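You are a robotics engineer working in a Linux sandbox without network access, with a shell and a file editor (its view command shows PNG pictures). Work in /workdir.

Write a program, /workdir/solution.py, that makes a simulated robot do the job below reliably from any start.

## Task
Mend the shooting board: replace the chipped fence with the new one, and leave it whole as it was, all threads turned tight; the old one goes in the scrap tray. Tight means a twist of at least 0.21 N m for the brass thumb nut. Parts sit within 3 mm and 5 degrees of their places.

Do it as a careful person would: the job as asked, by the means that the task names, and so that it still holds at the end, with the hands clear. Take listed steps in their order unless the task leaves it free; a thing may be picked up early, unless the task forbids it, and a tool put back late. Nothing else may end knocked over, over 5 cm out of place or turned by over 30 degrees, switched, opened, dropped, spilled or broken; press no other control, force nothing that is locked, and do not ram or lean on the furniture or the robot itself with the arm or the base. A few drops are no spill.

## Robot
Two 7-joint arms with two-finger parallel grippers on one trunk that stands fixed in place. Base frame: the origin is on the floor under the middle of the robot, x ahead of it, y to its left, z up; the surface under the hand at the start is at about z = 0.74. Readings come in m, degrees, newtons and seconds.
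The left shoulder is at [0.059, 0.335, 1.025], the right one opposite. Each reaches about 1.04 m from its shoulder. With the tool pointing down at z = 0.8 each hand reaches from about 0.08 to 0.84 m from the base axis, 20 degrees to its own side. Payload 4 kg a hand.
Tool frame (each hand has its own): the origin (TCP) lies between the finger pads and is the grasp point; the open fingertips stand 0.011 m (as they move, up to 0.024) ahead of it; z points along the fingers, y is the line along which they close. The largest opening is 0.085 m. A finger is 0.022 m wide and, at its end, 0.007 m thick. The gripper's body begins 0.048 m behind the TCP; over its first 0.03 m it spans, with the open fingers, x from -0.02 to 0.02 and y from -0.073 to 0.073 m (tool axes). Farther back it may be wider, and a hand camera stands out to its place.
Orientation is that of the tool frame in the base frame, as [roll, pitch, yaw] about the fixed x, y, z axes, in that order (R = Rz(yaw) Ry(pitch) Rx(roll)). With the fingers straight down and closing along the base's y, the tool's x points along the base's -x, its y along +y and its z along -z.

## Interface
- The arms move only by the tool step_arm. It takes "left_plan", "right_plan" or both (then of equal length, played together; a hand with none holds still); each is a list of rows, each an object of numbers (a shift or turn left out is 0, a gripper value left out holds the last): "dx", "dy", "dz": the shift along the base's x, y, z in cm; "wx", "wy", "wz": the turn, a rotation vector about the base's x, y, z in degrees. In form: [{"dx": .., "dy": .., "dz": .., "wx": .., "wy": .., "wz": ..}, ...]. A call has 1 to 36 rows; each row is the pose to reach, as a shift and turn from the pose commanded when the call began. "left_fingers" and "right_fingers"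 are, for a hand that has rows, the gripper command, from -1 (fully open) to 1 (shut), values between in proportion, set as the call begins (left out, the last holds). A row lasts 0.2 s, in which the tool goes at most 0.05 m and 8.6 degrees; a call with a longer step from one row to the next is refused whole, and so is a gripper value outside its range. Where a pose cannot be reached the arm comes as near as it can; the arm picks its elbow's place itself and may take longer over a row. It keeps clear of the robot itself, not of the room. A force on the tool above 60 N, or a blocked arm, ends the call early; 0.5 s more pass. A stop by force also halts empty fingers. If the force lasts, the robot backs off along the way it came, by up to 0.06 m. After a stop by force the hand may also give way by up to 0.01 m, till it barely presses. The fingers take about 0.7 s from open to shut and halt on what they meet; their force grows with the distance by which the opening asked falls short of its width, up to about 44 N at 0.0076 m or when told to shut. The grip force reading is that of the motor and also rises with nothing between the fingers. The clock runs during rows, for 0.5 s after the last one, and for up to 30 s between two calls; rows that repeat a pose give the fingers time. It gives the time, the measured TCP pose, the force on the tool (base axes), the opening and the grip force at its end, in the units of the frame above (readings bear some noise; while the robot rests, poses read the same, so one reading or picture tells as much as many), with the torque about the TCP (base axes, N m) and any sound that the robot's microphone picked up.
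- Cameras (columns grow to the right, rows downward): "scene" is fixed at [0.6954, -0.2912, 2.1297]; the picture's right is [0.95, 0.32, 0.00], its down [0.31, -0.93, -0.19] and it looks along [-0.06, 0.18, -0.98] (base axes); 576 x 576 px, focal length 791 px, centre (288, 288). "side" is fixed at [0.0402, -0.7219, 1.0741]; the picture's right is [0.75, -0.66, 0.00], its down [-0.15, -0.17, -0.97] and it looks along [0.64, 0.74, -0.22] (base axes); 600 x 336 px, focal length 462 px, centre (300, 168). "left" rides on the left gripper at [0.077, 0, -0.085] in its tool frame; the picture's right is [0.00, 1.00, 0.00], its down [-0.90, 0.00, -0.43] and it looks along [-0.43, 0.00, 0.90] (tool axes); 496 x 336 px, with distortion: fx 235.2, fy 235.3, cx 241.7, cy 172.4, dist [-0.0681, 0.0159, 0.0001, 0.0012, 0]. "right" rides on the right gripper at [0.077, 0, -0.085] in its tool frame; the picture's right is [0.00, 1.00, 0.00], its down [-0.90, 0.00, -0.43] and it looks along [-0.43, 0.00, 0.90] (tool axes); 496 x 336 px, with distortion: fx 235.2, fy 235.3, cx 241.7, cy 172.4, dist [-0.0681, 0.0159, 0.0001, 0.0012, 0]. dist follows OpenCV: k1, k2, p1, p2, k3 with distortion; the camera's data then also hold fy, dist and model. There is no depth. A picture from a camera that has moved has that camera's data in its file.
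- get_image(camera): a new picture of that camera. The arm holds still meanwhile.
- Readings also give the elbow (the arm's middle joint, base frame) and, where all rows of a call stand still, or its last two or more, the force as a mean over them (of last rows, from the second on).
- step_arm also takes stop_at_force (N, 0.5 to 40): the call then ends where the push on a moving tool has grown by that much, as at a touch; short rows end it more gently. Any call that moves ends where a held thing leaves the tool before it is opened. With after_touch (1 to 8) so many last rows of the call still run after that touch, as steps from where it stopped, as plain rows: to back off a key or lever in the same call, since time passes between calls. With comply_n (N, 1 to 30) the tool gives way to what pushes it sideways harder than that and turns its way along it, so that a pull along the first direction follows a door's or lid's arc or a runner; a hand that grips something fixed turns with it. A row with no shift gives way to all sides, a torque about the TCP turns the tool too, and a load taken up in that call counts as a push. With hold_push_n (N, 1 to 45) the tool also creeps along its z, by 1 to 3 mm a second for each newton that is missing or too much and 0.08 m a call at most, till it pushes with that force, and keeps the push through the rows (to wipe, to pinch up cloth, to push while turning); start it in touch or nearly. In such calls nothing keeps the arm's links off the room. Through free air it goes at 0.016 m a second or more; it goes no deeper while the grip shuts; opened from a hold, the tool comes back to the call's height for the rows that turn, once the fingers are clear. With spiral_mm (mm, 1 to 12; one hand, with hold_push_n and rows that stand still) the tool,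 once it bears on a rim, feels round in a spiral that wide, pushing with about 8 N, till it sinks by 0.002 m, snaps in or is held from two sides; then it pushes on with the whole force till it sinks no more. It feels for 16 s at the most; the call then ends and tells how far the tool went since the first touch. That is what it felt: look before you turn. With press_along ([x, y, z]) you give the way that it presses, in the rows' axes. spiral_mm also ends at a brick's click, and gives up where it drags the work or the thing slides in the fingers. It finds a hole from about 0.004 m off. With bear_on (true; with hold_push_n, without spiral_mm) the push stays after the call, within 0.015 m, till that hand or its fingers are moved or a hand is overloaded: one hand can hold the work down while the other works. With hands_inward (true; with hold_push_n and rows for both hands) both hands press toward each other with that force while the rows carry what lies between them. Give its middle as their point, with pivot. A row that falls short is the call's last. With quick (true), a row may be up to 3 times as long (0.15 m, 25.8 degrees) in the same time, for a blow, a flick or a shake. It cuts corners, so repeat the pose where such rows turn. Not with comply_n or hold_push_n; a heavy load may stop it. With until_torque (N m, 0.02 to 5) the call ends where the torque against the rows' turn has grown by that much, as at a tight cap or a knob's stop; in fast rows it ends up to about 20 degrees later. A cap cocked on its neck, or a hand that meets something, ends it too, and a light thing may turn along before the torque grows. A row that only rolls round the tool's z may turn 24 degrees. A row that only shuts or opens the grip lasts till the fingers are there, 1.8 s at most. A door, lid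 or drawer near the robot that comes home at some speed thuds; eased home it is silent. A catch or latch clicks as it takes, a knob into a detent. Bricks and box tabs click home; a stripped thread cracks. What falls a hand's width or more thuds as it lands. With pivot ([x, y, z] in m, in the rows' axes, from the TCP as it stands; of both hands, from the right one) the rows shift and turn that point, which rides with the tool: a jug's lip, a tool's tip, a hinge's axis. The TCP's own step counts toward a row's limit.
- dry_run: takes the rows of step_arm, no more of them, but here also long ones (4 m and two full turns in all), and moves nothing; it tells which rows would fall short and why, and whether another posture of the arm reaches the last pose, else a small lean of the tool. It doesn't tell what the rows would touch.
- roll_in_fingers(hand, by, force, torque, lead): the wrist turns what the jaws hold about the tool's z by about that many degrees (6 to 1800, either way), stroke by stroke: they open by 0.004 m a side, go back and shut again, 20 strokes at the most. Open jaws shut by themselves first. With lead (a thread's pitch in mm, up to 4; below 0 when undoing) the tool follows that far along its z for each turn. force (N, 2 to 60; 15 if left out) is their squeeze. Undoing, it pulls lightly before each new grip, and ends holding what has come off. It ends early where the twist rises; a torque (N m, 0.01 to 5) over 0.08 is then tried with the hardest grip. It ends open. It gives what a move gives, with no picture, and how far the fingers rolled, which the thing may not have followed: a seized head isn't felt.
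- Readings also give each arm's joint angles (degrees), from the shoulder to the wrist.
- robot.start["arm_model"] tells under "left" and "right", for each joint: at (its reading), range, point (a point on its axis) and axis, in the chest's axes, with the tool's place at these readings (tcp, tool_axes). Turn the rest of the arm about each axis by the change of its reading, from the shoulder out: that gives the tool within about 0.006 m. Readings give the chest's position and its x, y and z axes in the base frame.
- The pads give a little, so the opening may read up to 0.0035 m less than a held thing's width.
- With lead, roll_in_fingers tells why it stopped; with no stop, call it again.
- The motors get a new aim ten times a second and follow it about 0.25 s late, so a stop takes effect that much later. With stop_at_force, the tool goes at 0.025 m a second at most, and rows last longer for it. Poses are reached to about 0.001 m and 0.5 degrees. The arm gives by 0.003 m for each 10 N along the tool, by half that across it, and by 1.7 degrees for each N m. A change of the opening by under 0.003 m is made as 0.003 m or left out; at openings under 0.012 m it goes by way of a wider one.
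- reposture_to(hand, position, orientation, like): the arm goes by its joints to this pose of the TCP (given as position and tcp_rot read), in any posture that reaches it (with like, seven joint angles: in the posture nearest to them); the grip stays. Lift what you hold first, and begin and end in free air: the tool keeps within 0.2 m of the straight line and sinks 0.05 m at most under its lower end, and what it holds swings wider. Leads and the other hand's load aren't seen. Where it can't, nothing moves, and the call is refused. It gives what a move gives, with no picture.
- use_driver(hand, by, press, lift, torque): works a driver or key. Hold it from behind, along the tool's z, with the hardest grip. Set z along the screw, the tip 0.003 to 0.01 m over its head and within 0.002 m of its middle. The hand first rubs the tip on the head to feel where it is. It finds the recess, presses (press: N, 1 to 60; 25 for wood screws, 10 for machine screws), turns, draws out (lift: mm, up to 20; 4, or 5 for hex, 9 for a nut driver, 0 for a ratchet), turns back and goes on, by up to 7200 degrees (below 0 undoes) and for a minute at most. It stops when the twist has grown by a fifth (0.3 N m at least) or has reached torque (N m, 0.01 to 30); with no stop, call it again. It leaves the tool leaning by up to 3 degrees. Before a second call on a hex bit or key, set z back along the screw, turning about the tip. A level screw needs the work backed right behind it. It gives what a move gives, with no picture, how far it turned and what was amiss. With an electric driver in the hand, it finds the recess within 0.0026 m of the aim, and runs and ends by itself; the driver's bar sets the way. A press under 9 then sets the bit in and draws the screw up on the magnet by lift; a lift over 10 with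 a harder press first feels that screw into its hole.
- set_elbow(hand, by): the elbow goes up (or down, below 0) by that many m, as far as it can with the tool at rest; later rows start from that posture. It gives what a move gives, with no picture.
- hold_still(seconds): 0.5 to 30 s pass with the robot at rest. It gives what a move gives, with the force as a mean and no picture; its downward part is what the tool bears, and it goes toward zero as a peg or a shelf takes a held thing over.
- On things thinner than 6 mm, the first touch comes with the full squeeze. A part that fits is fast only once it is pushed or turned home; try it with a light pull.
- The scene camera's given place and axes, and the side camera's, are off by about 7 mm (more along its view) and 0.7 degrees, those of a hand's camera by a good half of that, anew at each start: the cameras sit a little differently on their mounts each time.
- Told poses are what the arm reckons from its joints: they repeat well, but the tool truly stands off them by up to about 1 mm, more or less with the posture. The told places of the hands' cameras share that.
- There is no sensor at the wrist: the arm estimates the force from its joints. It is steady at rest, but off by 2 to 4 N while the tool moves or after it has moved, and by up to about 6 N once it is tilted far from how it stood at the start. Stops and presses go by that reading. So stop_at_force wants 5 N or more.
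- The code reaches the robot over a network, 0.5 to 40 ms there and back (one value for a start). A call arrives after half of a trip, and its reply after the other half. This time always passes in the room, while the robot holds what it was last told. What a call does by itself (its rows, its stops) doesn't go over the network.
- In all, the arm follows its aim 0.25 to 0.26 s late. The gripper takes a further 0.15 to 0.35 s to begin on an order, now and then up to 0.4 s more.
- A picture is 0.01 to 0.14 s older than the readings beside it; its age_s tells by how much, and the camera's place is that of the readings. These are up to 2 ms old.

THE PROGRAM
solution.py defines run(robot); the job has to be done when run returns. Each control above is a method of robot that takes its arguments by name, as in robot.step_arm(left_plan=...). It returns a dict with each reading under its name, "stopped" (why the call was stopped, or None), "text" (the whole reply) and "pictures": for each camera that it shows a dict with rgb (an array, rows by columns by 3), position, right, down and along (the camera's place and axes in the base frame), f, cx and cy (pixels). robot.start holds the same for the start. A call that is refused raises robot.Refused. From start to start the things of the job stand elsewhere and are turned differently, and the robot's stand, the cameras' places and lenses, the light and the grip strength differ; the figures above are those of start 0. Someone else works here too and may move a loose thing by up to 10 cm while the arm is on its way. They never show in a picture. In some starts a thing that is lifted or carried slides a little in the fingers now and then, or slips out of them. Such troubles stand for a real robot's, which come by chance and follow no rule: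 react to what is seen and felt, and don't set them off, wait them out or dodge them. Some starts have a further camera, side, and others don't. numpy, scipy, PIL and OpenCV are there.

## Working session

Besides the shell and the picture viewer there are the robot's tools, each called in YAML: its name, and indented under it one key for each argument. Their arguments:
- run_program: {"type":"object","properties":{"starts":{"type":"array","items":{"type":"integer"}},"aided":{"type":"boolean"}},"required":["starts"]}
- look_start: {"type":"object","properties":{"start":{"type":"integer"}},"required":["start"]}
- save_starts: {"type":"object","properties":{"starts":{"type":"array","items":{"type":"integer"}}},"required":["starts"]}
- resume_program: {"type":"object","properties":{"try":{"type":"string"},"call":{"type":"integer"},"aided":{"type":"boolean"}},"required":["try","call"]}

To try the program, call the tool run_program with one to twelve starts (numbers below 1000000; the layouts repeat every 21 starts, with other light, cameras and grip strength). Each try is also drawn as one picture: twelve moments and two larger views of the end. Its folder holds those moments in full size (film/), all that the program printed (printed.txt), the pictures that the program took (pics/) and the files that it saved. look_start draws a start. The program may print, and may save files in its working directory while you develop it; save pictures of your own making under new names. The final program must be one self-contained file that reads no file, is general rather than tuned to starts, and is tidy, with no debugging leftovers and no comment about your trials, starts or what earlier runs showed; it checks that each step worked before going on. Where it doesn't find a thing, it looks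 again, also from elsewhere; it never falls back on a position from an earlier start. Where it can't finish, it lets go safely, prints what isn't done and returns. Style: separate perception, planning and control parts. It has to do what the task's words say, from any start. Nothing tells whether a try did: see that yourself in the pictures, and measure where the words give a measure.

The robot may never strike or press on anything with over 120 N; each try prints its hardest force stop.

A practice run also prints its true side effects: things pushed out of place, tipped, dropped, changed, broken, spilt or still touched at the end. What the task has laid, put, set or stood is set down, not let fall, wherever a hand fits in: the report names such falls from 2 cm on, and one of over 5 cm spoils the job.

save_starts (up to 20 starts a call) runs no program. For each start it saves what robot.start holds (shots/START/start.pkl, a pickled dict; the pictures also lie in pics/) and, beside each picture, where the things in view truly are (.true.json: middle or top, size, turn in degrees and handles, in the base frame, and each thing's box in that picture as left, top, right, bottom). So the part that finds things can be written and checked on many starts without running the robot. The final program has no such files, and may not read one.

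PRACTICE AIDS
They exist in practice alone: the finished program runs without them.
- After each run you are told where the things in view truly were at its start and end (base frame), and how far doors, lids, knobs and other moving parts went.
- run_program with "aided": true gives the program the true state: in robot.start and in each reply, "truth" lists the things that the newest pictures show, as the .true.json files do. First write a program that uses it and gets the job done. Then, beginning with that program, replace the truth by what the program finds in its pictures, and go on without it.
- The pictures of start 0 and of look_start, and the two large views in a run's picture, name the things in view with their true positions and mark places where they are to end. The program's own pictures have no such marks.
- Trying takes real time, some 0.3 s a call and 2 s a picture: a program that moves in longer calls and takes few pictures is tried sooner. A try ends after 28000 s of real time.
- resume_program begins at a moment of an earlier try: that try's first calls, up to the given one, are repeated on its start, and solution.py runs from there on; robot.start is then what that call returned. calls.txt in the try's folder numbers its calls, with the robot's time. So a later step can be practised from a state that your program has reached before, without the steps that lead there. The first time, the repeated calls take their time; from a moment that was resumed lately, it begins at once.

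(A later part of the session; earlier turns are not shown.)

```bash
cd /workdir && ls runs/011_start1 | head -80; cut -c1-260 runs/011_start1/log.txt
```

```text
calls.txt
film
film.png
log.txt
p0003_right.pkl
p0005_right.pkl
p0007_right.pkl
p0010_right.pkl
p0012_right.pkl
p0014_right.pkl
p0016_right.pkl
p0018_right.pkl
p0020_right.pkl
p0064_right.pkl
p0067_right.pkl
p0069_right.pkl
p0074_right.pkl
p0076_right.pkl
p0079_right.pkl
p0081_right.pkl
p0083_right.pkl
p0085_right.pkl
p0087_right.pkl
p0089_right.pkl
p0094_right.pkl
p0099_right.pkl
pics
printed.txt
solution.py
state0000.pkl
state0007.pkl
state0018.pkl
state0065.pkl
state0077.pkl
state0092.pkl
state0097.pkl
state0102.pkl
state0103.pkl
==== find the board and the new fence at call 0 t=0 real=0
   1 6s l travel<park<survey n25 p[420.2,450.3,1036.5] h0 e[0.2,0.3,0.5,-0.2,0.1,0.1] F[0.3,1.4,0.4] Tz-0.16 o85.1/0 q[-16,10,2,96,0,73,19]  
   2 12s r travel<_overviews<search n28 p[513.4,-50.3,1084.3] h-0 e[0.2,-0.3,-0.2,0.0,-0.0,-0.1] F[-2.1,0.1,0.2] Tz0.12 o85.1/0 q[21,18,-27,84,29,63,-56]  
   3 PIC right new[751,-366,752]/-26/0 bar[670,-135,803]/-90/0 nut[620,-135,818]/-90/0 nut[720,-135,818]/-90/0 chi[670,-135,784]/-90/0 board[640,-65,781]/-90/0 tray[645,197,756]/-90/0
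       fit discover shooting board s0.90 c0.91 p[644.3,-67.4,747.6] y0.4 d[0.3,0.6,7.6,-0.3,-0.2,0.4]
   4 16s r travel<calibrate<survey n15 p[609.4,-35.0,890.8] h-78 e[0.1,-0.8,-0.2,-0.2,-0.1,-0.2] F[-0.1,-0.6,2.5] Tz-0.01 o85.1/0 q[22,51,-12,56,10,73,-112]  
   5 PIC right new[751,-366,752]/-26/0 bar[670,-135,803]/-90/0 nut[620,-135,818]/-90/0 nut[720,-135,818]/-90/0 chi[670,-135,784]/-90/0 board[640,-65,781]/-90/0 tray[645,197,756]/-90/0
       fit track shooting board s0.93 c1.00 p[638.7,-68.9,745.0] y0.5 d[-5.5,-1.5,5.0,-0.1,0.1,0.1]
   6 20s r travel<calibrate<survey n15 p[549.6,-137.6,891.2] h22 e[0.1,-0.6,0.2,0.0,-0.1,-0.0] F[-0.6,-1.2,3.3] Tz0.16 o85.1/0 q[0,43,-38,82,28,64,-21]  
   7 PIC right new[751,-366,752]/-26/0 bar[670,-135,803]/-90/0 nut[620,-135,818]/-90/0 nut[720,-135,818]/-90/0 chi[670,-135,784]/-90/0 board[640,-65,781]/-90/0 tray[645,197,756]/-90/0
       fit track shooting board s0.56 c0.98 p[640.4,-72.4,732.3] y0.5 d[1.7,-3.5,-7.7,-0.0,-0.4,0.0]
!!!! Trouble('the board is not where it was seen')
==== find the board and the new fence at call 7 t=20 real=16
   8 21s l travel<park<survey n2 p[420.2,450.1,1036.5] h0 e[0.2,0.1,0.5,-0.1,0.1,0.0] F[0.1,3.6,1.0] Tz-0.11 o85.1/0 q[-16,10,2,96,0,73,19]  
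   9 23s r travel<_overviews<search n8 p[513.0,-50.4,1085.0] h0 e[-0.2,-0.4,0.5,0.1,0.0,0.1] F[-0.2,-1.0,0.9] Tz0.08 o85.1/0 q[16,19,-34,84,32,64,-58]  
  10 PIC right new[751,-366,752]/-26/0 bar[670,-135,803]/-90/0 nut[620,-135,818]/-90/0 nut[720,-135,818]/-90/0 chi[670,-135,784]/-90/0 board[640,-65,781]/-90/0 tray[645,197,756]/-90/0
       fit discover shooting board s0.90 c0.91 p[644.7,-67.4,747.0] y0.5 d[0.7,0.6,7.0,-0.2,-0.3,0.5]
  11 27s r travel<calibrate<survey n15 p[609.9,-34.6,890.6] h-78 e[0.1,-0.4,-0.4,-0.1,0.1,-0.0] F[-0.2,1.9,2.5] Tz0.05 o85.1/0 q[20,52,-19,56,16,74,-115]  
  12 PIC right new[751,-366,752]/-26/0 bar[670,-135,803]/-90/0 nut[620,-135,818]/-90/0 nut[720,-135,818]/-90/0 chi[670,-135,784]/-90/0 board[640,-65,781]/-90/0 tray[645,197,756]/-90/0
       fit track shooting board s0.93 c0.98 p[638.6,-68.7,744.8] y0.5 d[-6.2,-1.3,4.8,-0.1,0.1,0.1]
  13 30s r travel<calibrate<survey n15 p[549.4,-137.4,891.0] h22 e[0.1,-0.6,0.0,0.2,-0.1,0.2] F[-0.7,0.1,1.6] Tz0.07 o85.1/0 q[-3,45,-45,82,33,66,-25]  
  14 PIC right new[751,-366,752]/-26/0 bar[670,-135,803]/-90/0 nut[620,-135,818]/-90/0 nut[720,-135,818]/-90/0 chi[670,-135,784]/-90/0 board[640,-65,781]/-90/0 tray[645,197,756]/-90/0
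       fit track shooting board s0.60 c1.00 p[641.1,-71.1,734.2] y0.7 d[2.5,-2.4,-5.8,-0.2,-0.7,0.2]
  15 34s r travel<calibrate<survey n15 p[660.2,-175.5,890.7] h122 e[-0.6,-0.3,-0.3,0.2,0.0,0.1] F[-0.7,-0.8,1.3] Tz0.2 o85.1/0 q[-7,62,-63,57,52,84,80]  
  16 PIC right new[751,-366,752]/-26/0 bar[670,-135,803]/-90/0 nut[620,-135,818]/-90/0 nut[720,-135,818]/-90/0 chi[670,-135,784]/-90/0 board[640,-65,781]/-90/0 tray[645,197,756]/-90/0
       fit track shooting board s0.93 c1.00 p[641.0,-57.5,745.4] y0.4 d[-0.1,13.5,5.4,0.2,0.2,-0.3]
       fit calibrate shooting board s0.99 c0.98 p[638.6,-68.6,744.8] y0.5 d[-2.5,-11.1,4.8,-0.2,0.1,0.1]
       fit calibrate shooting board s0.07 c1.00 p[646.0,-58.6,743.7] y0.5 d[5.0,-1.0,3.7,0.1,0.4,0.1]
       fit calibrate shooting board s0.97 c1.00 p[641.0,-57.5,745.4] y0.4 d[-0.0,0.0,5.4,0.2,0.2,0.0]
       mount [-2.62, 2.35, 6.14, -0.05, 0.02, 0.03] [640.8, -62.6, 740.0] 0.48 misfit 9.1
       fit calibrate shooting board s1.00 c0.98 p[640.0,-63.4,740.2] y0.5 d[-0.8,-0.7,0.2,-0.1,0.1,0.0]
       fit calibrate shooting board s0.96 c1.00 p[641.2,-64.0,741.2] y0.5 d[0.4,-1.3,1.2,0.2,-0.2,-0.0]
       fit calibrate shooting board s0.97 c1.00 p[641.5,-63.0,740.9] y0.4 d[0.7,-0.4,0.9,0.2,0.1,-0.1]
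       mount [-3.13, 1.41, 6.37, -0.22, -0.01, -0.0] [640.9, -63.3, 740.0] 0.48 misfit 0.9
  17 39s r travel<_overviews<search n21 p[513.3,-49.8,1085.3] h-0 e[0.1,0.2,0.8,-0.0,-0.2,-0.1] F[-0.6,0.3,0.4] Tz0.05 o85.1/0 q[12,21,-42,84,36,66,-61]  
  18 PIC right new[751,-366,752]/-26/0 bar[670,-135,803]/-90/0 nut[620,-135,818]/-90/0 nut[720,-135,818]/-90/0 chi[670,-135,784]/-90/0 board[640,-65,781]/-90/0 tray[645,197,756]/-90/0
       fit discover new fence s0.99 c1.00 p[754.1,-363.3,742.8] y64.6 d[0.1,0.7,2.8,-0.4,-0.9,-0.4]
       fit discover new fence s0.18 c0.72 p[775.2,-318.7,742.8] y64.7 d[-4.8,-8.7,2.8,-0.4,-0.9,-0.3]
       fit discover new fence s0.03 c0.62 p[730.2,-415.3,741.8] y64.7 d[2.2,2.7,1.8,-0.3,-0.9,-0.3]
       fit discover new fence s0.52 c1.00 p[739.8,-350.2,765.2] y64.5 d[3.8,-4.2,-6.8,0.7,1.9,-0.5]
       fit discover new fence s0.12 c0.62 p[764.0,-298.3,765.9] y64.8 d[2.0,-6.3,-6.1,1.0,1.6,-0.2]
       fit discover new fence s0.02 c0.62 p[714.4,-403.4,765.6] y64.5 d[4.4,-3.4,-6.4,0.7,1.8,-0.5]
==== take off the near nut at call 18 t=39 real=35
  19 44s r travel<hover_over<unscrew n9 p[621.2,-134.3,870.4] h20 e[-0.3,-0.8,-0.3,-0.2,-0.1,0.1] F[-1.2,0.2,1.5] Tz0.11 o45.2/0 q[0,54,-43,66,36,72,-21]  
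  20 PIC right new[751,-366,752]/-26/0 bar[670,-135,803]/-90/0 nut[620,-135,818]/-90/0 nut[720,-135,818]/-90/0 chi[670,-135,784]/-90/0 board[640,-65,781]/-90/0 tray[645,197,756]/-90/0
       fit track shooting board s0.97 c0.86 p[640.9,-64.3,739.8] y0.4 d[0.0,-1.0,-0.2,0.1,0.1,-0.0]
  21 46s r move<reach_round<unscrew n2 p[621.3,-134.8,860.7] h20 e[-0.2,-0.2,-0.3,-0.2,-0.2,0.2] F[-2.2,-0.2,1.4] Tz0.15 o45.2/0 q[0,54,-42,67,36,70,-22]  
  22 48s r move<reach_round<unscrew n7 p[621.5,-135.0,836.0] h20 e[0.0,-0.4,0.0,-0.2,-0.2,0.2] F[-0.9,-1.1,1.3] Tz0.15 o45.2/0 q[0,56,-41,68,37,67,-22]  
  23 49s r swing_to<unscrew<take_off n6 p[621.4,-134.6,836.4] h-101 e[-0.1,0.0,0.4,-0.0,-0.0,-0.5] F[-0.7,-1.5,1.4] Tz0.1 o45.2/0 q[38,54,41,70,-35,68,-97]  
  24 51s r set_fingers<grip<swing_to n1 p[619.9,-134.2,835.8] h-100 e[-1.6,0.4,-0.2,-0.0,0.3,0.1] F[-5.2,-0.6,3.6] Tz0.02 o29.3/42 q[38,54,41,70,-35,68,-96]  
  25 57s r turn<unscrew<take_off n30 p[620.3,-134.7,836.9] h139 e[-1.2,-0.1,0.1,-0.1,0.1,-0.2] F[-3.7,0.0,1.3] Tz0.18 o29.3/42 q[11,50,-16,69,14,62,110]  
  26 59s r set_fingers<unscrew<take_off n1 p[621.2,-135.2,836.8] h139 e[-0.3,-0.6,-0.0,-0.1,0.1,-0.2] F[-1.6,0.2,0.6] Tz0.21 o39.9/0 q[11,50,-16,69,14,62,110]  
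  27 63s r swing_to<unscrew<take_off n13 p[621.7,-134.8,836.7] h-101 e[0.2,-0.2,-0.1,0.1,-0.0,-0.2] F[1.7,-0.4,0.5] Tz0.03 o39.9/0 q[48,66,74,71,-63,84,-82]  
  28 64s r set_fingers<grip<swing_to n1 p[620.1,-134.3,836.4] h-101 e[-1.4,0.3,-0.4,0.2,0.2,-0.2] F[-2.6,-1.7,1.2] Tz0.03 o29.3/42 q[48,66,74,71,-63,84,-82]  
  29 70s r turn<unscrew<take_off n30 p[620.2,-134.6,837.4] h139 e[-1.3,0.0,-0.2,0.0,-0.0,-0.1] F[-4.7,-1.5,1.8] Tz0.09 o29.3/42 q[34,51,30,70,-26,64,137]  
  30 72s r set_fingers<unscrew<take_off n1 p[621.5,-135.2,837.3] h139 e[0.0,-0.6,-0.3,0.0,-0.0,-0.1] F[-1.5,0.7,0.1] Tz0.12 o39.9/0 q[33,51,30,70,-26,64,137]  
  31 76s r swing_to<unscrew<take_off n13 p[621.6,-134.1,837.5] h-101 e[0.1,0.5,-0.1,-0.0,-0.2,-0.3] F[-1.1,1.4,0.1] Tz-0.06 o39.9/0 q[49,67,75,71,-64,84,-82]  
  32 77s r set_fingers<grip<swing_to n1 p[620.2,-133.8,837.6] h-101 e[-1.3,0.8,-0.0,0.0,0.1,-0.3] F[-2.9,1.3,1.9] Tz0.01 o29.3/42 q[49,67,75,71,-63,84,-82]  
  33 84s r turn<unscrew<take_off n30 p[620.4,-134.9,838.5] h140 e[-1.1,-0.3,0.0,-0.1,0.1,0.0] F[-4.7,-0.2,2.2] Tz0.12 o28.9/42 q[35,52,33,70,-28,65,139]  
  34 85s r set_fingers<unscrew<take_off n1 p[621.8,-134.6,838.2] h140 e[0.3,0.0,-0.3,-0.1,0.1,0.0] F[-1.8,0.6,2.2] Tz0.06 o39.9/0 q[35,52,33,70,-28,65,139]  
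  35 89s r swing_to<unscrew<take_off n13 p[621.8,-134.3,838.3] h-101 e[0.3,0.3,-0.2,-0.1,-0.1,-0.4] F[-2.0,1.1,1.7] Tz0.09 o39.9/0 q[49,68,77,71,-65,85,-82]  
  36 90s r set_fingers<grip<swing_to n1 p[619.9,-135.1,838.2] h-100 e[-1.6,-0.5,-0.3,-0.1,0.2,0.1] F[-2.6,-0.1,3.5] Tz0.04 o28.9/42 q[49,68,77,71,-64,85,-82]  
  37 97s r turn<unscrew<take_off n30 p[619.8,-134.3,839.0] h140 e[-1.7,0.3,-0.3,0.1,0.0,0.2] F[-3.5,0.8,2.4] Tz0.08 o28.9/41 q[36,52,35,70,-30,66,140]  
  38 99s r set_fingers<unscrew<take_off n1 p[619.8,-134.3,839.1] h140 e[-1.7,0.3,-0.2,0.2,-0.1,0.3] F[1.3,0.6,1.6] Tz0.09 o39.9/0 q[36,52,35,70,-30,65,140]  
  39 103s r swing_to<unscrew<take_off n13 p[621.3,-134.1,839.0] h-101 e[-0.2,0.5,-0.3,0.1,-0.2,-0.3] F[-1.3,-1.9,1.7] Tz0.16 o39.9/0 q[49,68,77,71,-65,86,-82]  
  40 104s r set_fingers<grip<swing_to n1 p[620.2,-134.1,839.2] h-101 e[-1.3,0.5,-0.1,0.1,-0.0,-0.2] F[-4.9,-1.5,0.9] Tz0.11 o28.9/42 q[49,68,77,71,-65,86,-82]  
  41 111s r turn<unscrew<take_off n30 p[620.5,-134.8,839.9] h139 e[-1.0,-0.2,-0.2,-0.1,-0.0,-0.4] F[-3.5,-1.8,2.2] Tz0.14 o28.9/42 q[37,52,38,70,-32,67,141]  
  42 112s r set_fingers<unscrew<take_off n1 p[621.5,-134.8,839.8] h140 e[0.0,-0.2,-0.3,-0.1,-0.0,0.1] F[-0.4,1.0,1.9] Tz0.17 o39.9/0 q[37,53,38,70,-32,67,141]  
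  43 117s r swing_to<unscrew<take_off n13 p[621.6,-134.4,840.0] h-101 e[0.1,0.2,-0.1,-0.1,-0.2,-0.1] F[-1.2,-0.1,1.8] Tz0.06 o39.9/0 q[49,69,79,71,-67,87,-81]  
  44 119s r set_fingers<grip<swing_to n1 p[620.2,-134.2,840.0] h-101 e[-1.3,0.4,-0.1,-0.1,0.0,0.0] F[-3.9,0.4,3.9] Tz0.08 o28.9/41 q[49,69,79,71,-66,87,-81]  
  45 125s r turn<unscrew<take_off n30 p[620.4,-134.8,840.9] h139 e[-1.1,-0.2,-0.1,-0.1,-0.0,-0.2] F[-2.4,-0.6,3.3] Tz0.13 o28.9/42 q[38,53,39,70,-33,67,141]  
  46 126s r set_fingers<unscrew<take_off n1 p[621.4,-135.4,841.0] h139 e[-0.1,-0.8,0.0,-0.1,-0.0,-0.2] F[-0.3,0.4,-0.7] Tz0.12 o39.9/0 q[38,53,39,70,-33,67,141]  
  47 131s r swing_to<unscrew<take_off n13 p[621.6,-135.2,840.6] h-101 e[0.1,-0.6,-0.4,-0.2,-0.3,-0.2] F[-0.5,0.1,2.0] Tz0.0 o39.9/0 q[50,69,80,71,-67,87,-81]  
  48 132s r set_fingers<grip<swing_to n1 p[620.1,-134.7,840.7] h-101 e[-1.4,-0.1,-0.3,0.1,0.4,-0.2] F[-3.4,-1.1,1.9] Tz0.06 o28.9/42 q[49,69,80,70,-67,88,-81]  
  49 138s r turn<unscrew<take_off n30 p[620.0,-134.4,841.6] h139 e[-1.5,0.2,-0.2,0.1,-0.2,-0.1] F[-5.1,0.2,2.2] Tz0.01 o28.9/42 q[39,53,43,71,-36,68,143]  
  50 140s r set_fingers<unscrew<take_off n1 p[620.0,-134.4,841.7] h140 e[-1.5,0.2,-0.1,0.1,-0.2,0.1] F[-0.7,-0.3,1.0] Tz0.05 o39.9/0 q[39,53,43,71,-36,68,144]  
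  51 145s r swing_to<unscrew<take_off n13 p[621.0,-134.8,842.0] h-101 e[-0.5,-0.2,0.2,0.1,-0.2,-0.2] F[-0.1,-1.8,2.5] Tz0.05 o39.9/0 q[50,70,82,71,-68,89,-81]  
  52 146s r set_fingers<grip<swing_to n1 p[620.1,-134.2,841.8] h-101 e[-1.4,0.4,-0.0,0.1,-0.0,-0.1] F[-3.3,-1.4,1.2] Tz0.09 o28.9/42 q[50,70,82,71,-68,89,-80]  
  53 152s r turn<unscrew<take_off n30 p[620.2,-134.6,842.7] h139 e[-1.3,0.0,0.1,-0.1,-0.0,-0.1] F[-3.4,-0.6,4.1] Tz0.11 o28.9/42 q[40,54,45,70,-38,69,144]  
  54 154s r set_fingers<unscrew<take_off n1 p[621.8,-134.8,842.1] h139 e[0.3,-0.2,-0.5,-0.1,-0.0,0.0] F[0.9,-0.1,2.4] Tz0.09 o39.9/0 q[40,54,45,70,-38,69,144]  
  55 158s r swing_to<unscrew<take_off n13 p[621.9,-135.6,842.4] h-101 e[0.4,-1.0,-0.2,-0.1,-0.2,-0.3] F[0.4,0.1,1.7] Tz0.12 o39.9/0 q[50,70,83,71,-69,90,-80]  
  56 159s r set_fingers<grip<swing_to n1 p[620.2,-134.7,842.4] h-101 e[-1.3,-0.1,-0.2,0.1,0.3,-0.2] F[-4.8,-1.7,2.2] Tz0.13 o28.9/42 q[50,70,83,70,-69,90,-80]  
  57 166s r turn<unscrew<take_off n30 p[620.4,-134.6,843.5] h140 e[-1.1,0.0,0.0,0.1,0.1,0.2] F[-4.4,1.3,1.2] Tz0.14 o28.9/42 q[41,55,48,70,-40,70,146]  
  58 167s r set_fingers<unscrew<take_off n1 p[621.8,-134.9,843.5] h140 e[0.3,-0.3,0.0,0.1,0.1,0.0] F[-0.5,-0.6,2.0] Tz0.15 o39.9/0 q[41,55,48,70,-40,71,146]  
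  59 172s r swing_to<unscrew<take_off n13 p[621.3,-134.7,842.3] h-101 e[-0.2,-0.1,-1.2,0.1,-0.2,-0.2] F[-1.4,-0.2,2.1] Tz0.06 o39.9/0 q[50,71,84,71,-70,90,-80]  
  60 173s r set_fingers<grip<swing_to n1 p[620.7,-134.4,843.4] h-101 e[-0.8,0.2,-0.1,0.1,-0.0,-0.1] F[-2.7,-0.9,2.3] Tz0.06 o28.9/42 q[50,71,84,71,-70,91,-80]  
  61 177s r turn<unscrew<take_off n15 p[620.6,-134.6,843.5] h20 e[-0.9,0.0,0.0,-0.1,0.3,0.1] F[-4.7,1.1,0.9] Tz0.14 o28.9/42 q[48,64,70,70,-59,82,35]  
  62 178s r move<comes_up<unscrew n4 p[620.7,-134.6,846.1] h19 e[-0.8,0.0,-1.4,-0.1,0.3,0.0] F[-4.7,0.3,-0.6] Tz0.05 o28.9/42 q[48,64,70,70,-58,82,35]  
  63 180s r move<lift<unscrew n7 p[622.0,-134.8,872.8] h20 e[0.5,-0.2,-0.6,-0.1,0.2,0.0] F[0.8,0.2,-0.3] Tz-0.02 o28.9/42 q[47,62,71,68,-57,84,34]  
  64 PIC right new[751,-366,752]/-26/0 bar[670,-135,803]/-90/0 nut[622,-135,855]/34/0 nut[720,-135,818]/-90/0 chi[670,-135,784]/-90/0 board[640,-65,781]/-90/0 tray[645,197,756]/-90/0
       fit see_load thumb nut s0.91 c1.00 p[623.6,-134.7,846.6] y0.3 d[0.6,0.2,0.1,-0.0,0.2,0.0]
  65 182s r travel<lay_aside<take_off n11 p[449.3,-111.3,829.3] h30 e[0.0,-0.9,0.3,-0.0,-0.0,-0.2] F[0.1,-0.6,1.5] Tz0.09 o0.0/34 q[71,54,73,105,-57,67,51] thud stopped in row 10 (right hand): the held thing left the tool; the commanded pose is now the measure
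!!!! Trouble('the thumb nut left the fingers')
==== take off the near nut at call 65 t=182 real=212
  66 188s r travel<_overviews<search n10 p[323.4,-100.9,1085.2] h-0 e[0.2,-0.9,0.7,0.2,-0.2,-0.2] F[0.3,1.0,-0.7] Tz-0.01 o85.1/0 q[51,-5,-7,109,23,63,-67]  
  67 PIC right new[751,-366,752]/-26/0 bar[670,-135,803]/-90/0 nut[477,-83,748]/-145/180 nut[720,-135,818]/-90/0 chi[670,-135,784]/-90/0 tray[645,197,756]/-90/0
       fit discover thumb nut s0.75 c1.00 p[476.0,-82.1,739.3] y-0.0 d[2.0,-0.1,-0.7,-0.0,0.0,-0.0]
       fit discover thumb nut s0.70 c0.99 p[465.5,-83.1,772.0] y-0.0 d[1.5,0.9,-0.0,-0.0,-0.0,-0.0]
  68 192s r travel<hover_over<pick n12 p[476.4,-82.8,818.6] h31 e[0.4,-0.7,-0.1,-0.2,-0.0,-0.2] F[1.4,-0.9,1.7] Tz0.17 o55.1/0 q[29,39,-2,96,2,44,-1]  
  69 PIC right new[751,-366,752]/-26/0 bar[670,-135,803]/-90/0 nut[477,-83,748]/-145/180 nut[720,-135,818]/-90/0 chi[670,-135,784]/-90/0 board[640,-65,781]/-90/0 tray[645,197,756]/-90/0
       fit track thumb nut s0.64 c1.00 p[480.7,-80.9,739.0] y-0.0 d[4.6,1.2,-1.0,0.0,-0.0,-0.0]
  70 194s r move<reach_round<pick n3 p[481.0,-82.1,791.8] h31 e[0.3,-1.2,0.6,-0.2,-0.0,-0.1] F[-2.1,0.3,1.4] Tz0.06 o55.1/0 q[29,42,-2,96,2,41,-1]  
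  71 196s r move<reach_round<pick n7 p[480.8,-81.7,766.2] h31 e[0.1,-0.8,-0.0,-0.2,-0.0,-0.1] F[0.6,-0.5,3.1] Tz0.17 o55.1/0 q[29,44,-2,97,2,38,-1]  
  72 197s r set_fingers<grip<take_hold n1 p[480.8,-81.5,766.6] h31 e[0.1,-0.6,0.4,-0.2,-0.0,-0.1] F[0.3,0.1,3.6] Tz0.11 o30.0/42 q[29,44,-2,97,2,38,-1]  
  73 199s r move<lift<pick n5 p[480.6,-81.3,782.5] h31 e[-0.1,-0.4,0.8,-0.2,-0.0,-0.1] F[0.6,-3.3,0.4] Tz-0.01 o30.0/42 q[29,43,-2,96,2,40,-1]  
  74 PIC right new[751,-366,752]/-26/0 bar[670,-135,803]/-90/0 nut[478,-84,764]/-144/180 nut[720,-135,818]/-90/0 chi[670,-135,784]/-90/0 board[640,-65,781]/-90/0 tray[645,197,756]/-90/0
       fit see_load thumb nut s0.27 c0.99 p[482.3,-81.1,755.7] y-0.0 d[1.5,0.1,-0.2,-0.0,0.1,-0.0]
  75 200s r move<lift<pick n3 p[480.5,-81.6,789.5] h31 e[-0.2,-0.7,0.7,-0.2,-0.1,-0.1] F[0.4,-1.3,-0.2] Tz-0.15 o30.0/42 q[29,42,-2,96,2,41,-1]  
  76 PIC right new[751,-366,752]/-26/0 bar[670,-135,803]/-90/0 nut[477,-84,771]/-144/180 nut[720,-135,818]/-90/0 chi[670,-135,784]/-90/0 board[640,-65,781]/-90/0 tray[645,197,756]/-90/0
       fit see_load thumb nut s0.65 c0.96 p[477.9,-83.6,756.5] y-0.0 d[-0.2,-0.0,0.1,-0.0,0.0,0.0]
  77 202s r travel<lay_aside<take_off n10 p[480.5,-81.8,871.0] h31 e[-0.2,-0.9,-0.5,-0.2,-0.1,-0.1] F[1.7,-1.5,0.4] Tz0.07 o0.0/33 q[29,34,-1,92,1,52,0]  stopped in row 4 (right hand): the held thing left the tool; the commanded pose is now the measured one
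!!!! Trouble('the thumb nut left the fingers')
==== take off the near nut at call 77 t=202 real=233
  78 205s r travel<_overviews<search n9 p[322.8,-101.2,1084.7] h-0 e[-0.4,-1.2,0.2,0.1,-0.2,-0.3] F[2.1,-1.4,1.3] Tz0.12 o84.7/0 q[53,-5,-6,109,23,64,-67]  
  79 PIC right new[751,-366,752]/-26/0 bar[670,-135,803]/-90/0 nut[494,-105,748]/-141/180 nut[720,-135,818]/-90/0 chi[670,-135,784]/-90/0 tray[645,197,756]/-90/0
       fit discover thumb nut s0.75 c1.00 p[493.1,-104.0,739.7] y-0.0 d[1.1,-0.0,-0.3,-0.0,0.0,0.0]
       fit discover thumb nut s0.76 c1.00 p[481.6,-103.4,771.7] y-0.0 d[-0.4,2.6,-0.3,-0.0,-0.0,-0.0]
  80 210s r travel<hover_over<pick n11 p[481.1,-104.4,818.6] h28 e[-0.5,-1.0,-0.1,-0.3,-0.1,-0.2] F[0.4,-0.8,2.6] Tz0.16 o55.9/0 q[26,38,-3,98,3,43,-2]  
  81 PIC right new[751,-366,752]/-26/0 bar[670,-135,803]/-90/0 nut[494,-105,748]/-141/180 nut[720,-135,818]/-90/0 chi[670,-135,784]/-90/0 board[640,-65,781]/-90/0 tray[645,197,756]/-90/0
       fit track thumb nut s0.15 c0.30 p[479.7,-101.2,740.0] y-0.0 d[-1.9,2.2,0.0,-0.0,-0.0,0.0]
       fit discover thumb nut s0.64 c1.00 p[496.3,-103.6,737.2] y-0.0 d[-1.7,-1.6,-2.8,-0.0,0.0,-0.0]
       fit discover thumb nut s0.20 c0.74 p[505.0,-97.0,771.4] y-0.0 d[-1.0,-1.0,-0.6,-0.1,0.1,-0.0]
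  82 214s r travel<_overviews<search n10 p[322.3,-100.7,1084.5] h-0 e[-0.9,-0.7,-0.0,-0.0,-0.3,-0.1] F[-1.5,0.7,0.4] Tz-0.02 o84.7/0 q[49,-5,-9,109,23,63,-67]  
  83 PIC right new[751,-366,752]/-26/0 bar[670,-135,803]/-90/0 nut[494,-105,748]/-141/180 nut[720,-135,818]/-90/0 chi[670,-135,784]/-90/0 tray[645,197,756]/-90/0
       fit discover thumb nut s0.75 c1.00 p[493.1,-104.1,739.4] y-0.0 d[1.1,-0.1,-0.6,-0.0,0.0,-0.0]
       fit discover thumb nut s0.76 c1.00 p[481.5,-103.3,771.6] y0.0 d[-0.5,2.7,-0.4,-0.0,-0.0,0.0]
  84 218s r travel<hover_over<pick n11 p[481.6,-104.2,818.1] h29 e[0.1,-0.9,-0.6,-0.0,0.1,-0.0] F[-0.9,0.1,1.9] Tz0.24 o55.9/0 q[24,38,-6,97,5,44,-4]  
  85 PIC right new[751,-366,752]/-26/0 bar[670,-135,803]/-90/0 nut[494,-105,748]/-141/180 nut[720,-135,818]/-90/0 chi[670,-135,784]/-90/0 board[640,-65,781]/-90/0 tray[645,197,756]/-90/0
       fit track thumb nut s0.15 c0.27 p[478.7,-102.6,740.1] y0.0 d[-2.7,0.7,0.1,-0.0,-0.0,-0.0]
       fit discover thumb nut s0.63 c1.00 p[495.9,-103.6,737.0] y0.0 d[-2.1,-1.6,-3.0,0.0,0.1,0.0]
       fit discover thumb nut s0.20 c0.73 p[504.8,-96.9,771.2] y-0.0 d[-1.2,-0.9,-0.8,0.0,0.1,-0.0]
  86 222s r travel<_overviews<search n10 p[322.4,-101.0,1084.4] h-0 e[-0.8,-1.0,-0.1,0.1,-0.1,-0.3] F[-1.3,-0.2,1.2] Tz0.09 o84.7/0 q[45,-5,-12,109,22,63,-66]  
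  87 PIC right new[751,-366,752]/-26/0 bar[670,-135,803]/-90/0 nut[494,-105,748]/-141/180 nut[720,-135,818]/-90/0 chi[670,-135,784]/-90/0 tray[645,197,756]/-90/0
       fit discover thumb nut s0.76 c1.00 p[493.3,-104.3,739.5] y-0.0 d[1.3,1.7,-0.5,0.0,0.0,-0.0]
       fit discover thumb nut s0.72 c0.99 p[481.6,-103.2,771.8] y0.0 d[-0.4,2.8,-0.2,-0.0,-0.0,0.0]
  88 226s r travel<hover_over<pick n11 p[493.1,-104.6,818.4] h28 e[-0.2,-0.3,-0.3,-0.2,-0.2,0.0] F[0.5,-0.7,1.5] Tz0.11 o55.9/0 q[23,39,-6,95,6,44,-4]  
  89 PIC right new[751,-366,752]/-26/0 bar[670,-135,803]/-90/0 nut[494,-105,748]/-141/180 nut[720,-135,818]/-90/0 chi[670,-135,784]/-90/0 board[640,-65,781]/-90/0 tray[645,197,756]/-90/0
       fit track thumb nut s0.67 c1.00 p[497.2,-103.3,739.0] y-0.0 d[4.0,1.0,-1.0,0.0,-0.0,-0.0]
  90 228s r move<reach_round<pick n3 p[496.8,-104.3,790.5] h28 e[-0.4,-1.0,-0.7,-0.2,-0.2,0.1] F[-1.1,-1.5,2.6] Tz0.13 o55.9/0 q[23,42,-6,96,6,41,-5]  
  91 229s r move<reach_round<pick n7 p[496.6,-104.1,780.6] h27 e[-0.6,-0.8,-0.0,-0.4,-0.3,-0.3] F[-2.6,-2.1,3.3] Tz0.12 o55.9/1 q[24,43,-5,96,6,40,-5]  stopped in row 5 (right hand): the force on the tool changed by as much as was asked; the commanded pose now
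  92 230s r move<reach_round<pick n2 p[497.1,-104.5,810.0] h28 e[-0.1,-1.2,-0.6,0.0,-0.1,-0.2] F[0.8,-0.1,1.2] Tz0.1 o55.9/0 q[23,40,-6,95,6,44,-4]  
!!!! Trouble('the fingers met something above the thumb nut')
==== take off the near nut at call 92 t=230 real=264
  93 231s r travel<hover_over<pick n2 p[496.7,-103.9,817.9] h28 e[-0.5,-0.6,-0.8,-0.0,-0.0,-0.2] F[0.7,-1.2,-0.3] Tz0.02 o55.9/0 q[23,40,-6,95,5,45,-4]  
  94 PIC right new[751,-366,752]/-26/0 bar[670,-135,803]/-90/0 nut[494,-105,748]/-141/180 nut[720,-135,818]/-90/0 chi[670,-135,784]/-90/0 board[640,-65,781]/-90/0 tray[645,197,756]/-90/0
       fit track thumb nut s0.65 c1.00 p[497.4,-103.5,738.9] y-0.0 d[0.2,-0.2,-1.1,0.0,-0.0,-0.0]
  95 232s r move<reach_round<pick n3 p[497.4,-104.2,790.9] h28 e[-0.0,-0.7,-0.3,-0.0,0.0,-0.1] F[0.7,0.9,4.0] Tz0.18 o55.9/0 q[23,42,-6,95,6,41,-4]  
  96 234s r move<reach_round<pick n7 p[496.9,-104.2,780.9] h27 e[-0.5,-0.7,0.1,-0.1,-0.2,-0.1] F[-0.1,-1.2,3.1] Tz0.05 o55.9/0 q[23,43,-5,96,6,40,-5]  stopped in row 5 (right hand): the force on the tool changed by as much as was asked; the commanded pose now 
  97 235s r move<reach_round<pick n2 p[497.1,-104.3,810.9] h27 e[-0.3,-0.8,0.1,-0.1,-0.3,-0.1] F[-1.9,-2.3,2.4] Tz0.09 o55.9/0 q[23,40,-6,95,6,44,-4]  
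!!!! Trouble('the fingers met something above the thumb nut')
==== take off the near nut at call 97 t=235 real=269
  98 236s r travel<hover_over<pick n2 p[497.0,-104.3,818.5] h27 e[-0.4,-0.8,-0.2,-0.1,-0.2,-0.1] F[0.2,0.0,2.0] Tz0.06 o55.9/0 q[23,39,-6,95,6,45,-4]  
  99 PIC right new[751,-366,752]/-26/0 bar[670,-135,803]/-90/0 nut[494,-105,748]/-141/180 nut[720,-135,818]/-90/0 chi[670,-135,784]/-90/0 board[640,-65,781]/-90/0 tray[645,197,756]/-90/0
       fit track thumb nut s0.67 c1.00 p[497.3,-103.3,739.0] y-0.0 d[-0.2,0.2,-1.0,0.0,-0.0,-0.0]
 100 237s r move<reach_round<pick n3 p[496.8,-104.0,791.3] h27 e[-0.5,-0.7,0.1,-0.1,-0.2,-0.2] F[-0.4,-1.2,1.7] Tz0.25 o55.9/0 q[23,42,-5,96,6,41,-5]  
 101 239s r move<reach_round<pick n7 p[496.5,-104.5,780.6] h27 e[-0.8,-1.2,-0.0,-0.5,-0.6,-0.4] F[-0.9,-2.6,2.4] Tz0.12 o55.9/0 q[24,43,-5,96,6,39,-5]  stopped in row 5 (right hand): the force on the tool changed by as much as was asked; the commanded pose now
 102 240s r move<reach_round<pick n2 p[496.9,-103.9,810.5] h27 e[-0.4,-0.6,-0.1,-0.2,-0.1,-0.4] F[0.2,-0.2,0.9] Tz0.07 o55.9/0 q[23,40,-6,95,6,44,-5]  
!!!! Trouble('the fingers met something above the thumb nut')
==== other at call 102 t=240 real=274
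 103 241s l travel<park<<lambda> n2 p[420.2,450.1,1036.4] h0 e[0.2,0.1,0.4,-0.1,0.1,0.0] F[0.0,0.2,1.8] Tz-0.11 o85.1/0 q[-16,10,2,96,0,73,19]  
==== other at call 103 t=241 real=274
 104 244s r travel<park<<lambda> n13 p[419.5,-451.0,1035.4] h-0 e[-0.5,-1.0,-0.6,0.1,0.1,-0.0] F[-0.3,-1.5,2.7] Tz0.28 o84.7/0 q[-13,10,6,96,-1,72,20]  
```

```bash
cd /workdir && cat runs/011_start1/printed.txt; cat dev/t_util.py; cat dev/tile.py; ls runs/011_start1/pics | head -50; sed -n 60,80p runs/011_start1/calls.txt | cut -c1-300
```

```text
Trouble: the board is not where it was seen.
Trouble: the thumb nut left the fingers.
Trouble: the thumb nut left the fingers.
Trouble: the fingers met something above the thumb nut.
Trouble: the fingers met something above the thumb nut.
Trouble: the fingers met something above the thumb nut.
Not done: take off the near nut.
sim 243.9 calls 104 real 276
import pickle,glob,json,sys,os,numpy as np,cv2
src=''.join(open(f).read() for f in sorted(glob.glob('/workdir/src/p[12]*.py')))
exec(compile(src,'core','exec'))
def toolof(L,h='right'): return pose(L[h+'_position'],Rotation.from_euler('xyz',L[h+'_tcp_rot'],degrees=True))
def load(f,mount=np.eye(4)):
    o,L=pickle.load(open(f,'rb'))
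    c=list(o['pictures'])[0]
    v=View(o['pictures'][c],mount,toolof(L,c),L[c+'_opening']) if c in('left','right') else View(o['pictures'][c])
    v.truth=o.get('truth',[]); v.name=f
    return v
KINDS={'new fence':NEW_FENCE,'chipped fence':OLD_FENCE,'clamping bar':BAR,'brass thumb nut':NUT,'shooting board':BOARD,'scrap tray':TRAY}
def things(truth):
    out=[]
    for t in truth:
        if t['name'] in KINDS and 'centre' in t:
            k=KINDS[t['name']]; c=t['centre']
            out.append((k,level(c[0],c[1],0.74 if k is BOARD else c[2]-k.height/2,t['yaw']+90)))
    return out
def draw(v,items,sc=2,fingers=True):
    im=cv2.resize(v.rgb[...,::-1].astype(np.uint8),None,fx=sc,fy=sc,interpolation=cv2.INTER_CUBIC)
    if fingers and v.tool is not None:
        g=np.mgrid[-0.3:0.3:0.002,-0.35:0.35:0.002].reshape(2,-1).T; P=transform(v.camera,np.c_[g,np.full(len(g),0.25)])
        m=~v.sees(P); 
        for u in v.project(P[m]): 
            x,y=((u+0.5)*sc).astype(int)
            if 0<=x<im.shape[1] and 0<=y<im.shape[0]: im[y,x]=(255,0,255)
    for i,(k,f) in enumerate(items):
        P,px,n,w,_,_=outline_in(v,k,f,[it for j,it in enumerate(items) if j!=i and it[0] is not BOARD and (k is BOARD or it[1][2,3]>f[2,3]+0.005)])
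        for u,ww in zip(px,w): cv2.circle(im,tuple(np.round(((u+0.5)*sc-0.5)*16).astype(int)),14,(0,255,0) if ww>0.4 else (0,128,255),-1,cv2.LINE_AA,4)
    cv2.putText(im,getattr(v,'name','')[-30:],(5,16),0,0.5,(0,255,255),1)
    return im
def sheet(ims,cols,out='/workdir/out/a.png'):
    H=max(i.shape[0] for i in ims);W=max(i.shape[1] for i in ims)
    M=np.zeros(((len(ims)+cols-1)//cols*H,cols*W,3),np.uint8)
    for k,i in enumerate(ims): M[k//cols*H:k//cols*H+i.shape[0],k%cols*W:k%cols*W+i.shape[1]]=i
    cv2.imwrite(out,M)
import sys,cv2,numpy as np,os
# tile.py out cols scale files...
out,cols,sc=sys.argv[1],int(sys.argv[2]),float(sys.argv[3])
ims=[]
for f in sys.argv[4:]:
    im=cv2.imread(f); im=cv2.resize(im,None,fx=sc,fy=sc,interpolation=cv2.INTER_CUBIC)
    cv2.putText(im,'/'.join(f.split('/')[-3:]).replace('/pics',''),(5,16),0,0.5,(0,255,0),1); ims.append(im)
H=max(i.shape[0] for i in ims);W=max(i.shape[1] for i in ims)
rows=(len(ims)+cols-1)//cols
M=np.zeros((rows*H,cols*W,3),np.uint8)
for k,i in enumerate(ims): M[k//cols*H:k//cols*H+i.shape[0],k%cols*W:k%cols*W+i.shape[1]]=i
cv2.imwrite(out,M)
000_left.json
000_left.png
000_right.json
000_right.png
000_scene.json
000_scene.png
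000_side.json
000_side.png
005_right.json
005_right.png
007_right.json
007_right.png
010_right.json
010_right.png
013_right.json
013_right.png
016_right.json
016_right.png
018_right.json
018_right.png
021_right.json
021_right.png
024_right.json
024_right.png
027_right.json
027_right.png
088_right.json
088_right.png
092_right.json
092_right.png
094_right.json
094_right.png
100_right.json
100_right.png
102_right.json
102_right.png
105_right.json
105_right.png
108_right.json
108_right.png
110_right.json
110_right.png
112_right.json
112_right.png
115_right.json
115_right.png
117_right.json
117_right.png
122_right.json
122_right.png
60 173.0 s step_arm
61 176.6 s step_arm
62 177.9 s step_arm
63 179.8 s step_arm
64 179.9 s get_image
65 182.3 s step_arm
66 187.6 s step_arm
67 187.7 s get_image
68 192.3 s step_arm
69 192.3 s get_image
70 193.5 s step_arm
71 195.5 s step_arm
72 197.3 s step_arm
73 198.8 s step_arm
74 198.9 s get_image
75 200.4 s step_arm
76 200.5 s get_image
77 202.0 s step_arm
78 205.2 s step_arm
79 205.3 s get_image
80 210.0 s step_arm
```

```bash
cd /workdir && grep -v "turn<\|swing_to\|set_fingers" runs/011_start10/log.txt | cut -c1-240
```

```text
==== find the board and the new fence at call 0 t=0 real=0
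   1 6s l travel<park<survey n25 p[419.8,449.6,1036.4] h-0 e[-0.2,-0.4,0.4,-0.1,-0.1,-0.1] F[-0.8,-0.8,0.1] Tz0.07 o85.3/0 q[-41,12,-28,95,6,73,12]  
   2 12s r travel<_overviews<search n28 p[512.9,-50.0,1085.2] h0 e[-0.3,0.0,0.7,0.2,-0.1,0.1] F[1.4,-0.6,-0.9] Tz-0.01 o85.3/0 q[35,16,-7,85,21,60,-49]  
   3 PIC right new[568,-200,752]/71/0 bar[670,15,803]/-90/0 nut[620,15,818]/-90/0 nut[720,15,818]/-90/0 chi[670,15,784]/-90/0 tray[645,347,756]/-90/0 board[640,85,781]/-90/0
       fit discover shooting board s0.93 c0.91 p[642.0,80.1,736.1] y-0.2 d[-2.0,0.1,-3.9,-0.1,0.2,-0.2]
   4 16s r travel<calibrate<survey n14 p[586.4,103.9,890.8] h-66 e[0.0,-0.4,-0.2,0.1,-0.1,-0.1] F[0.5,0.7,0.1] Tz-0.06 o85.3/0 q[39,61,0,33,0,84,-105]  
   5 PIC right new[568,-200,752]/71/0 bar[670,15,803]/-90/0 nut[620,15,818]/-90/0 nut[720,15,818]/-90/0 chi[670,15,784]/-90/0 board[640,85,781]/-90/0 tray[645,347,756]/-90/0
       fit track shooting board s0.78 c0.96 p[640.7,74.3,744.8] y-0.2 d[-1.3,-5.7,4.8,0.1,0.3,-0.0]
   6 19s r travel<calibrate<survey n15 p[558.3,-7.1,891.3] h33 e[0.3,-0.3,0.3,0.0,-0.2,-0.1] F[1.6,0.8,0.7] Tz-0.06 o85.3/0 q[22,47,-21,65,16,69,-10]  
   7 PIC right new[568,-200,752]/71/0 bar[670,15,803]/-90/0 nut[620,15,818]/-90/0 nut[720,15,818]/-90/0 chi[670,15,784]/-90/0 board[640,85,781]/-90/0 tray[645,347,756]/-90/0
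       fit track shooting board s0.97 c1.00 p[643.5,81.7,736.1] y-0.3 d[2.8,7.3,-3.9,-0.3,0.1,-0.1]
   8 23s r travel<calibrate<survey n15 p[668.6,-16.2,890.8] h134 e[-0.4,-0.6,-0.2,0.1,0.2,-0.1] F[0.3,0.6,1.2] Tz0.0 o85.3/0 q[19,65,-37,30,33,89,96]  
   9 PIC right new[568,-200,752]/71/0 bar[670,15,803]/-90/0 nut[620,15,818]/-90/0 nut[720,15,818]/-90/0 chi[670,15,784]/-90/0 board[640,85,781]/-90/0 tray[645,347,756]/-90/0
       fit track shooting board s0.96 c1.00 p[644.0,85.8,736.6] y-0.3 d[0.5,4.1,-3.4,-0.1,-0.3,-0.0]
       fit calibrate shooting board s0.78 c0.96 p[640.7,74.4,744.8] y-0.2 d[-3.2,-11.4,4.8,0.1,0.3,0.1]
       fit calibrate shooting board s0.97 c1.00 p[643.5,81.7,736.2] y-0.3 d[-0.4,-4.1,-3.8,-0.3,0.1,0.0]
       fit calibrate shooting board s0.96 c1.00 p[644.0,85.8,736.6] y-0.3 d[0.0,0.0,-3.4,-0.1,-0.3,-0.0]
       mount [-2.18, 4.9, -0.86, 0.21, -0.14, -0.07] [642.1, 81.3, 740.0] -0.25 misfit 15.3
       fit calibrate shooting board s0.99 c1.00 p[640.3,87.5,738.6] y-0.2 d[-1.8,6.2,-1.4,0.1,0.2,0.1]
       fit calibrate shooting board s0.97 c1.00 p[639.3,82.3,739.1] y-0.3 d[-2.8,1.0,-0.9,-0.1,0.0,0.0]
       fit calibrate shooting board s0.96 c1.00 p[644.1,81.6,739.3] y-0.3 d[2.1,0.2,-0.7,-0.1,-0.1,-0.0]
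       mount [-1.8, 2.62, -2.99, 0.33, -0.21, -0.11] [641.9, 84.2, 740.0] -0.24 misfit 1.0
  10 28s r travel<_overviews<search n22 p[513.3,-50.6,1084.3] h0 e[0.1,-0.6,-0.2,0.1,-0.3,0.0] F[0.7,0.2,-0.8] Tz-0.01 o85.3/0 q[29,17,-14,85,24,61,-52]  
  11 PIC right new[568,-200,752]/71/0 bar[670,15,803]/-90/0 nut[620,15,818]/-90/0 nut[720,15,818]/-90/0 chi[670,15,784]/-90/0 tray[645,347,756]/-90/0 board[640,85,781]/-90/0
       fit discover new fence s1.00 c1.00 p[568.3,-200.2,741.9] y161.0 d[0.3,-0.2,1.9,-0.2,0.5,1.0]
       fit discover new fence s0.00 c0.62 p[625.3,-219.1,743.7] y161.1 d[1.3,0.9,3.7,-0.2,0.2,1.1]
       fit discover new fence s0.05 c0.62 p[514.6,-181.2,743.7] y161.2 d[2.6,-1.2,3.7,-0.3,0.0,1.2]
       fit discover new fence s0.74 c0.97 p[569.9,-197.2,751.7] y161.0 d[-0.1,-7.2,-20.3,0.5,0.1,1.0]
       fit discover new fence s0.05 c0.62 p[518.0,-177.4,757.4] y161.1 d[4.0,-7.4,-14.6,1.1,-0.0,1.1]
       fit discover new fence s0.00 c0.62 p[629.0,-215.2,758.1] y161.2 d[3.0,-5.2,-13.9,0.9,-0.6,1.2]
==== take off the near nut at call 11 t=28 real=25
  12 34s r travel<hover_over<unscrew n10 p[621.4,14.3,870.8] h32 e[-0.2,0.0,0.1,0.2,0.0,-0.2] F[0.8,0.2,0.4] Tz0.04 o45.2/0 q[23,58,-23,46,19,77,-8]  
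  13 PIC right new[568,-200,752]/71/0 bar[670,15,803]/-90/0 nut[620,15,818]/-90/0 nut[720,15,818]/-90/0 chi[670,15,784]/-90/0 board[640,85,781]/-90/0 tray[645,347,756]/-90/0
       fit track shooting board s0.99 c0.93 p[642.7,84.0,740.8] y-0.3 d[0.8,-0.2,0.8,0.0,-0.0,-0.0]
  14 35s r move<reach_round<unscrew n2 p[622.3,13.7,862.0] h32 e[-0.0,-0.4,-0.0,0.2,0.0,-0.2] F[0.9,0.8,0.4] Tz0.05 o45.2/0 q[23,59,-22,46,19,76,-8]  
  15 37s r move<reach_round<unscrew n7 p[622.5,13.8,836.7] h32 e[0.2,-0.3,-0.3,0.2,0.0,-0.2] F[0.7,2.0,0.4] Tz0.22 o45.2/0 q[23,60,-22,48,20,73,-9]  
  55 170s r move<comes_up<unscrew n4 p[621.6,14.5,847.8] h32 e[-0.7,0.4,-1.1,0.2,0.4,0.1] F[-0.2,3.3,-1.6] Tz-0.09 o30.0/36 q[47,63,48,49,-43,81,19]  
  56 172s r move<lift<unscrew n6 p[622.8,13.7,873.8] h32 e[0.5,-0.4,0.1,0.1,0.2,-0.0] F[0.1,0.5,0.5] Tz-0.09 o30.0/36 q[47,62,50,47,-43,84,19]  
  57 PIC right new[568,-200,752]/71/0 bar[670,15,803]/-90/0 nut[622,14,855]/28/1 nut[720,15,818]/-90/0 chi[670,15,784]/-90/0 board[640,85,781]/-90/0 tray[645,347,756]/-90/0
       fit see_load thumb nut s0.94 c1.00 p[623.9,13.3,847.2] y-0.6 d[-0.2,0.3,0.0,0.0,0.0,-0.0]
  58 174s r travel<lay_aside<take_off n11 p[451.4,30.1,811.3] h43 e[-0.1,-0.1,-0.3,-0.0,-0.0,-0.1] F[1.2,0.4,0.2] Tz0.07 o30.0/37 q[69,52,49,87,-43,60,33]  
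  59 PIC right new[568,-200,752]/71/0 bar[670,15,803]/-90/0 nut[451,30,793]/39/1 nut[720,15,818]/-90/0 chi[670,15,784]/-90/0 board[640,85,781]/-90/0 tray[645,347,756]/-90/0
       fit see_load thumb nut s0.92 c1.00 p[452.6,29.3,784.9] y10.5 d[0.0,-0.6,0.2,-0.1,0.2,0.0]
  60 176s r move<lower_to_rest<lay_aside n4 p[451.1,30.8,777.8] h43 e[-0.3,0.0,-0.6,-0.1,0.1,-0.1] F[1.9,0.4,0.3] Tz0.08 o30.0/37 q[68,54,46,88,-45,57,35]  
  61 178s r move<lower_to_rest<lay_aside n8 p[450.8,30.7,767.5] h43 e[-0.6,-0.1,-0.0,-0.2,0.2,-0.1] F[0.6,0.0,0.5] Tz0.09 o30.0/37 q[67,55,45,88,-45,55,35]  stopped in row 7 (right hand): the force on the tool changed by as much as was aske
  63 180s r move<lower_to_rest<lay_aside n5 p[451.4,31.1,822.9] h43 e[0.0,0.3,0.4,0.1,0.0,-0.1] F[1.3,0.8,0.1] Tz-0.1 o46.1/0 q[68,50,47,87,-41,61,32]  
  64 PIC right new[568,-200,752]/71/0 bar[670,15,803]/-90/0 nut[450,31,748]/39/0 nut[720,15,818]/-90/0 chi[670,15,784]/-90/0 board[640,85,781]/-90/0 tray[645,347,756]/-90/0
       fit track thumb nut s0.92 c1.00 p[451.9,30.2,740.8] y10.5 d[-0.1,0.4,0.8,-0.0,0.0,0.0]
==== other at call 64 t=180 real=211
  65 181s l travel<park<<lambda> n2 p[419.9,449.9,1036.1] h-0 e[-0.1,-0.1,0.1,-0.1,-0.2,-0.2] F[-1.2,-0.2,0.4] Tz0.08 o85.3/0 q[-41,12,-28,95,6,73,12]  
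==== other at call 65 t=181 real=212
  66 185s r travel<park<<lambda> n16 p[419.3,-450.7,1035.7] h-0 e[-0.7,-0.7,-0.3,0.1,0.1,-0.2] F[1.4,0.8,0.2] Tz-0.03 o84.8/0 q[36,21,76,97,-21,77,43]  
```

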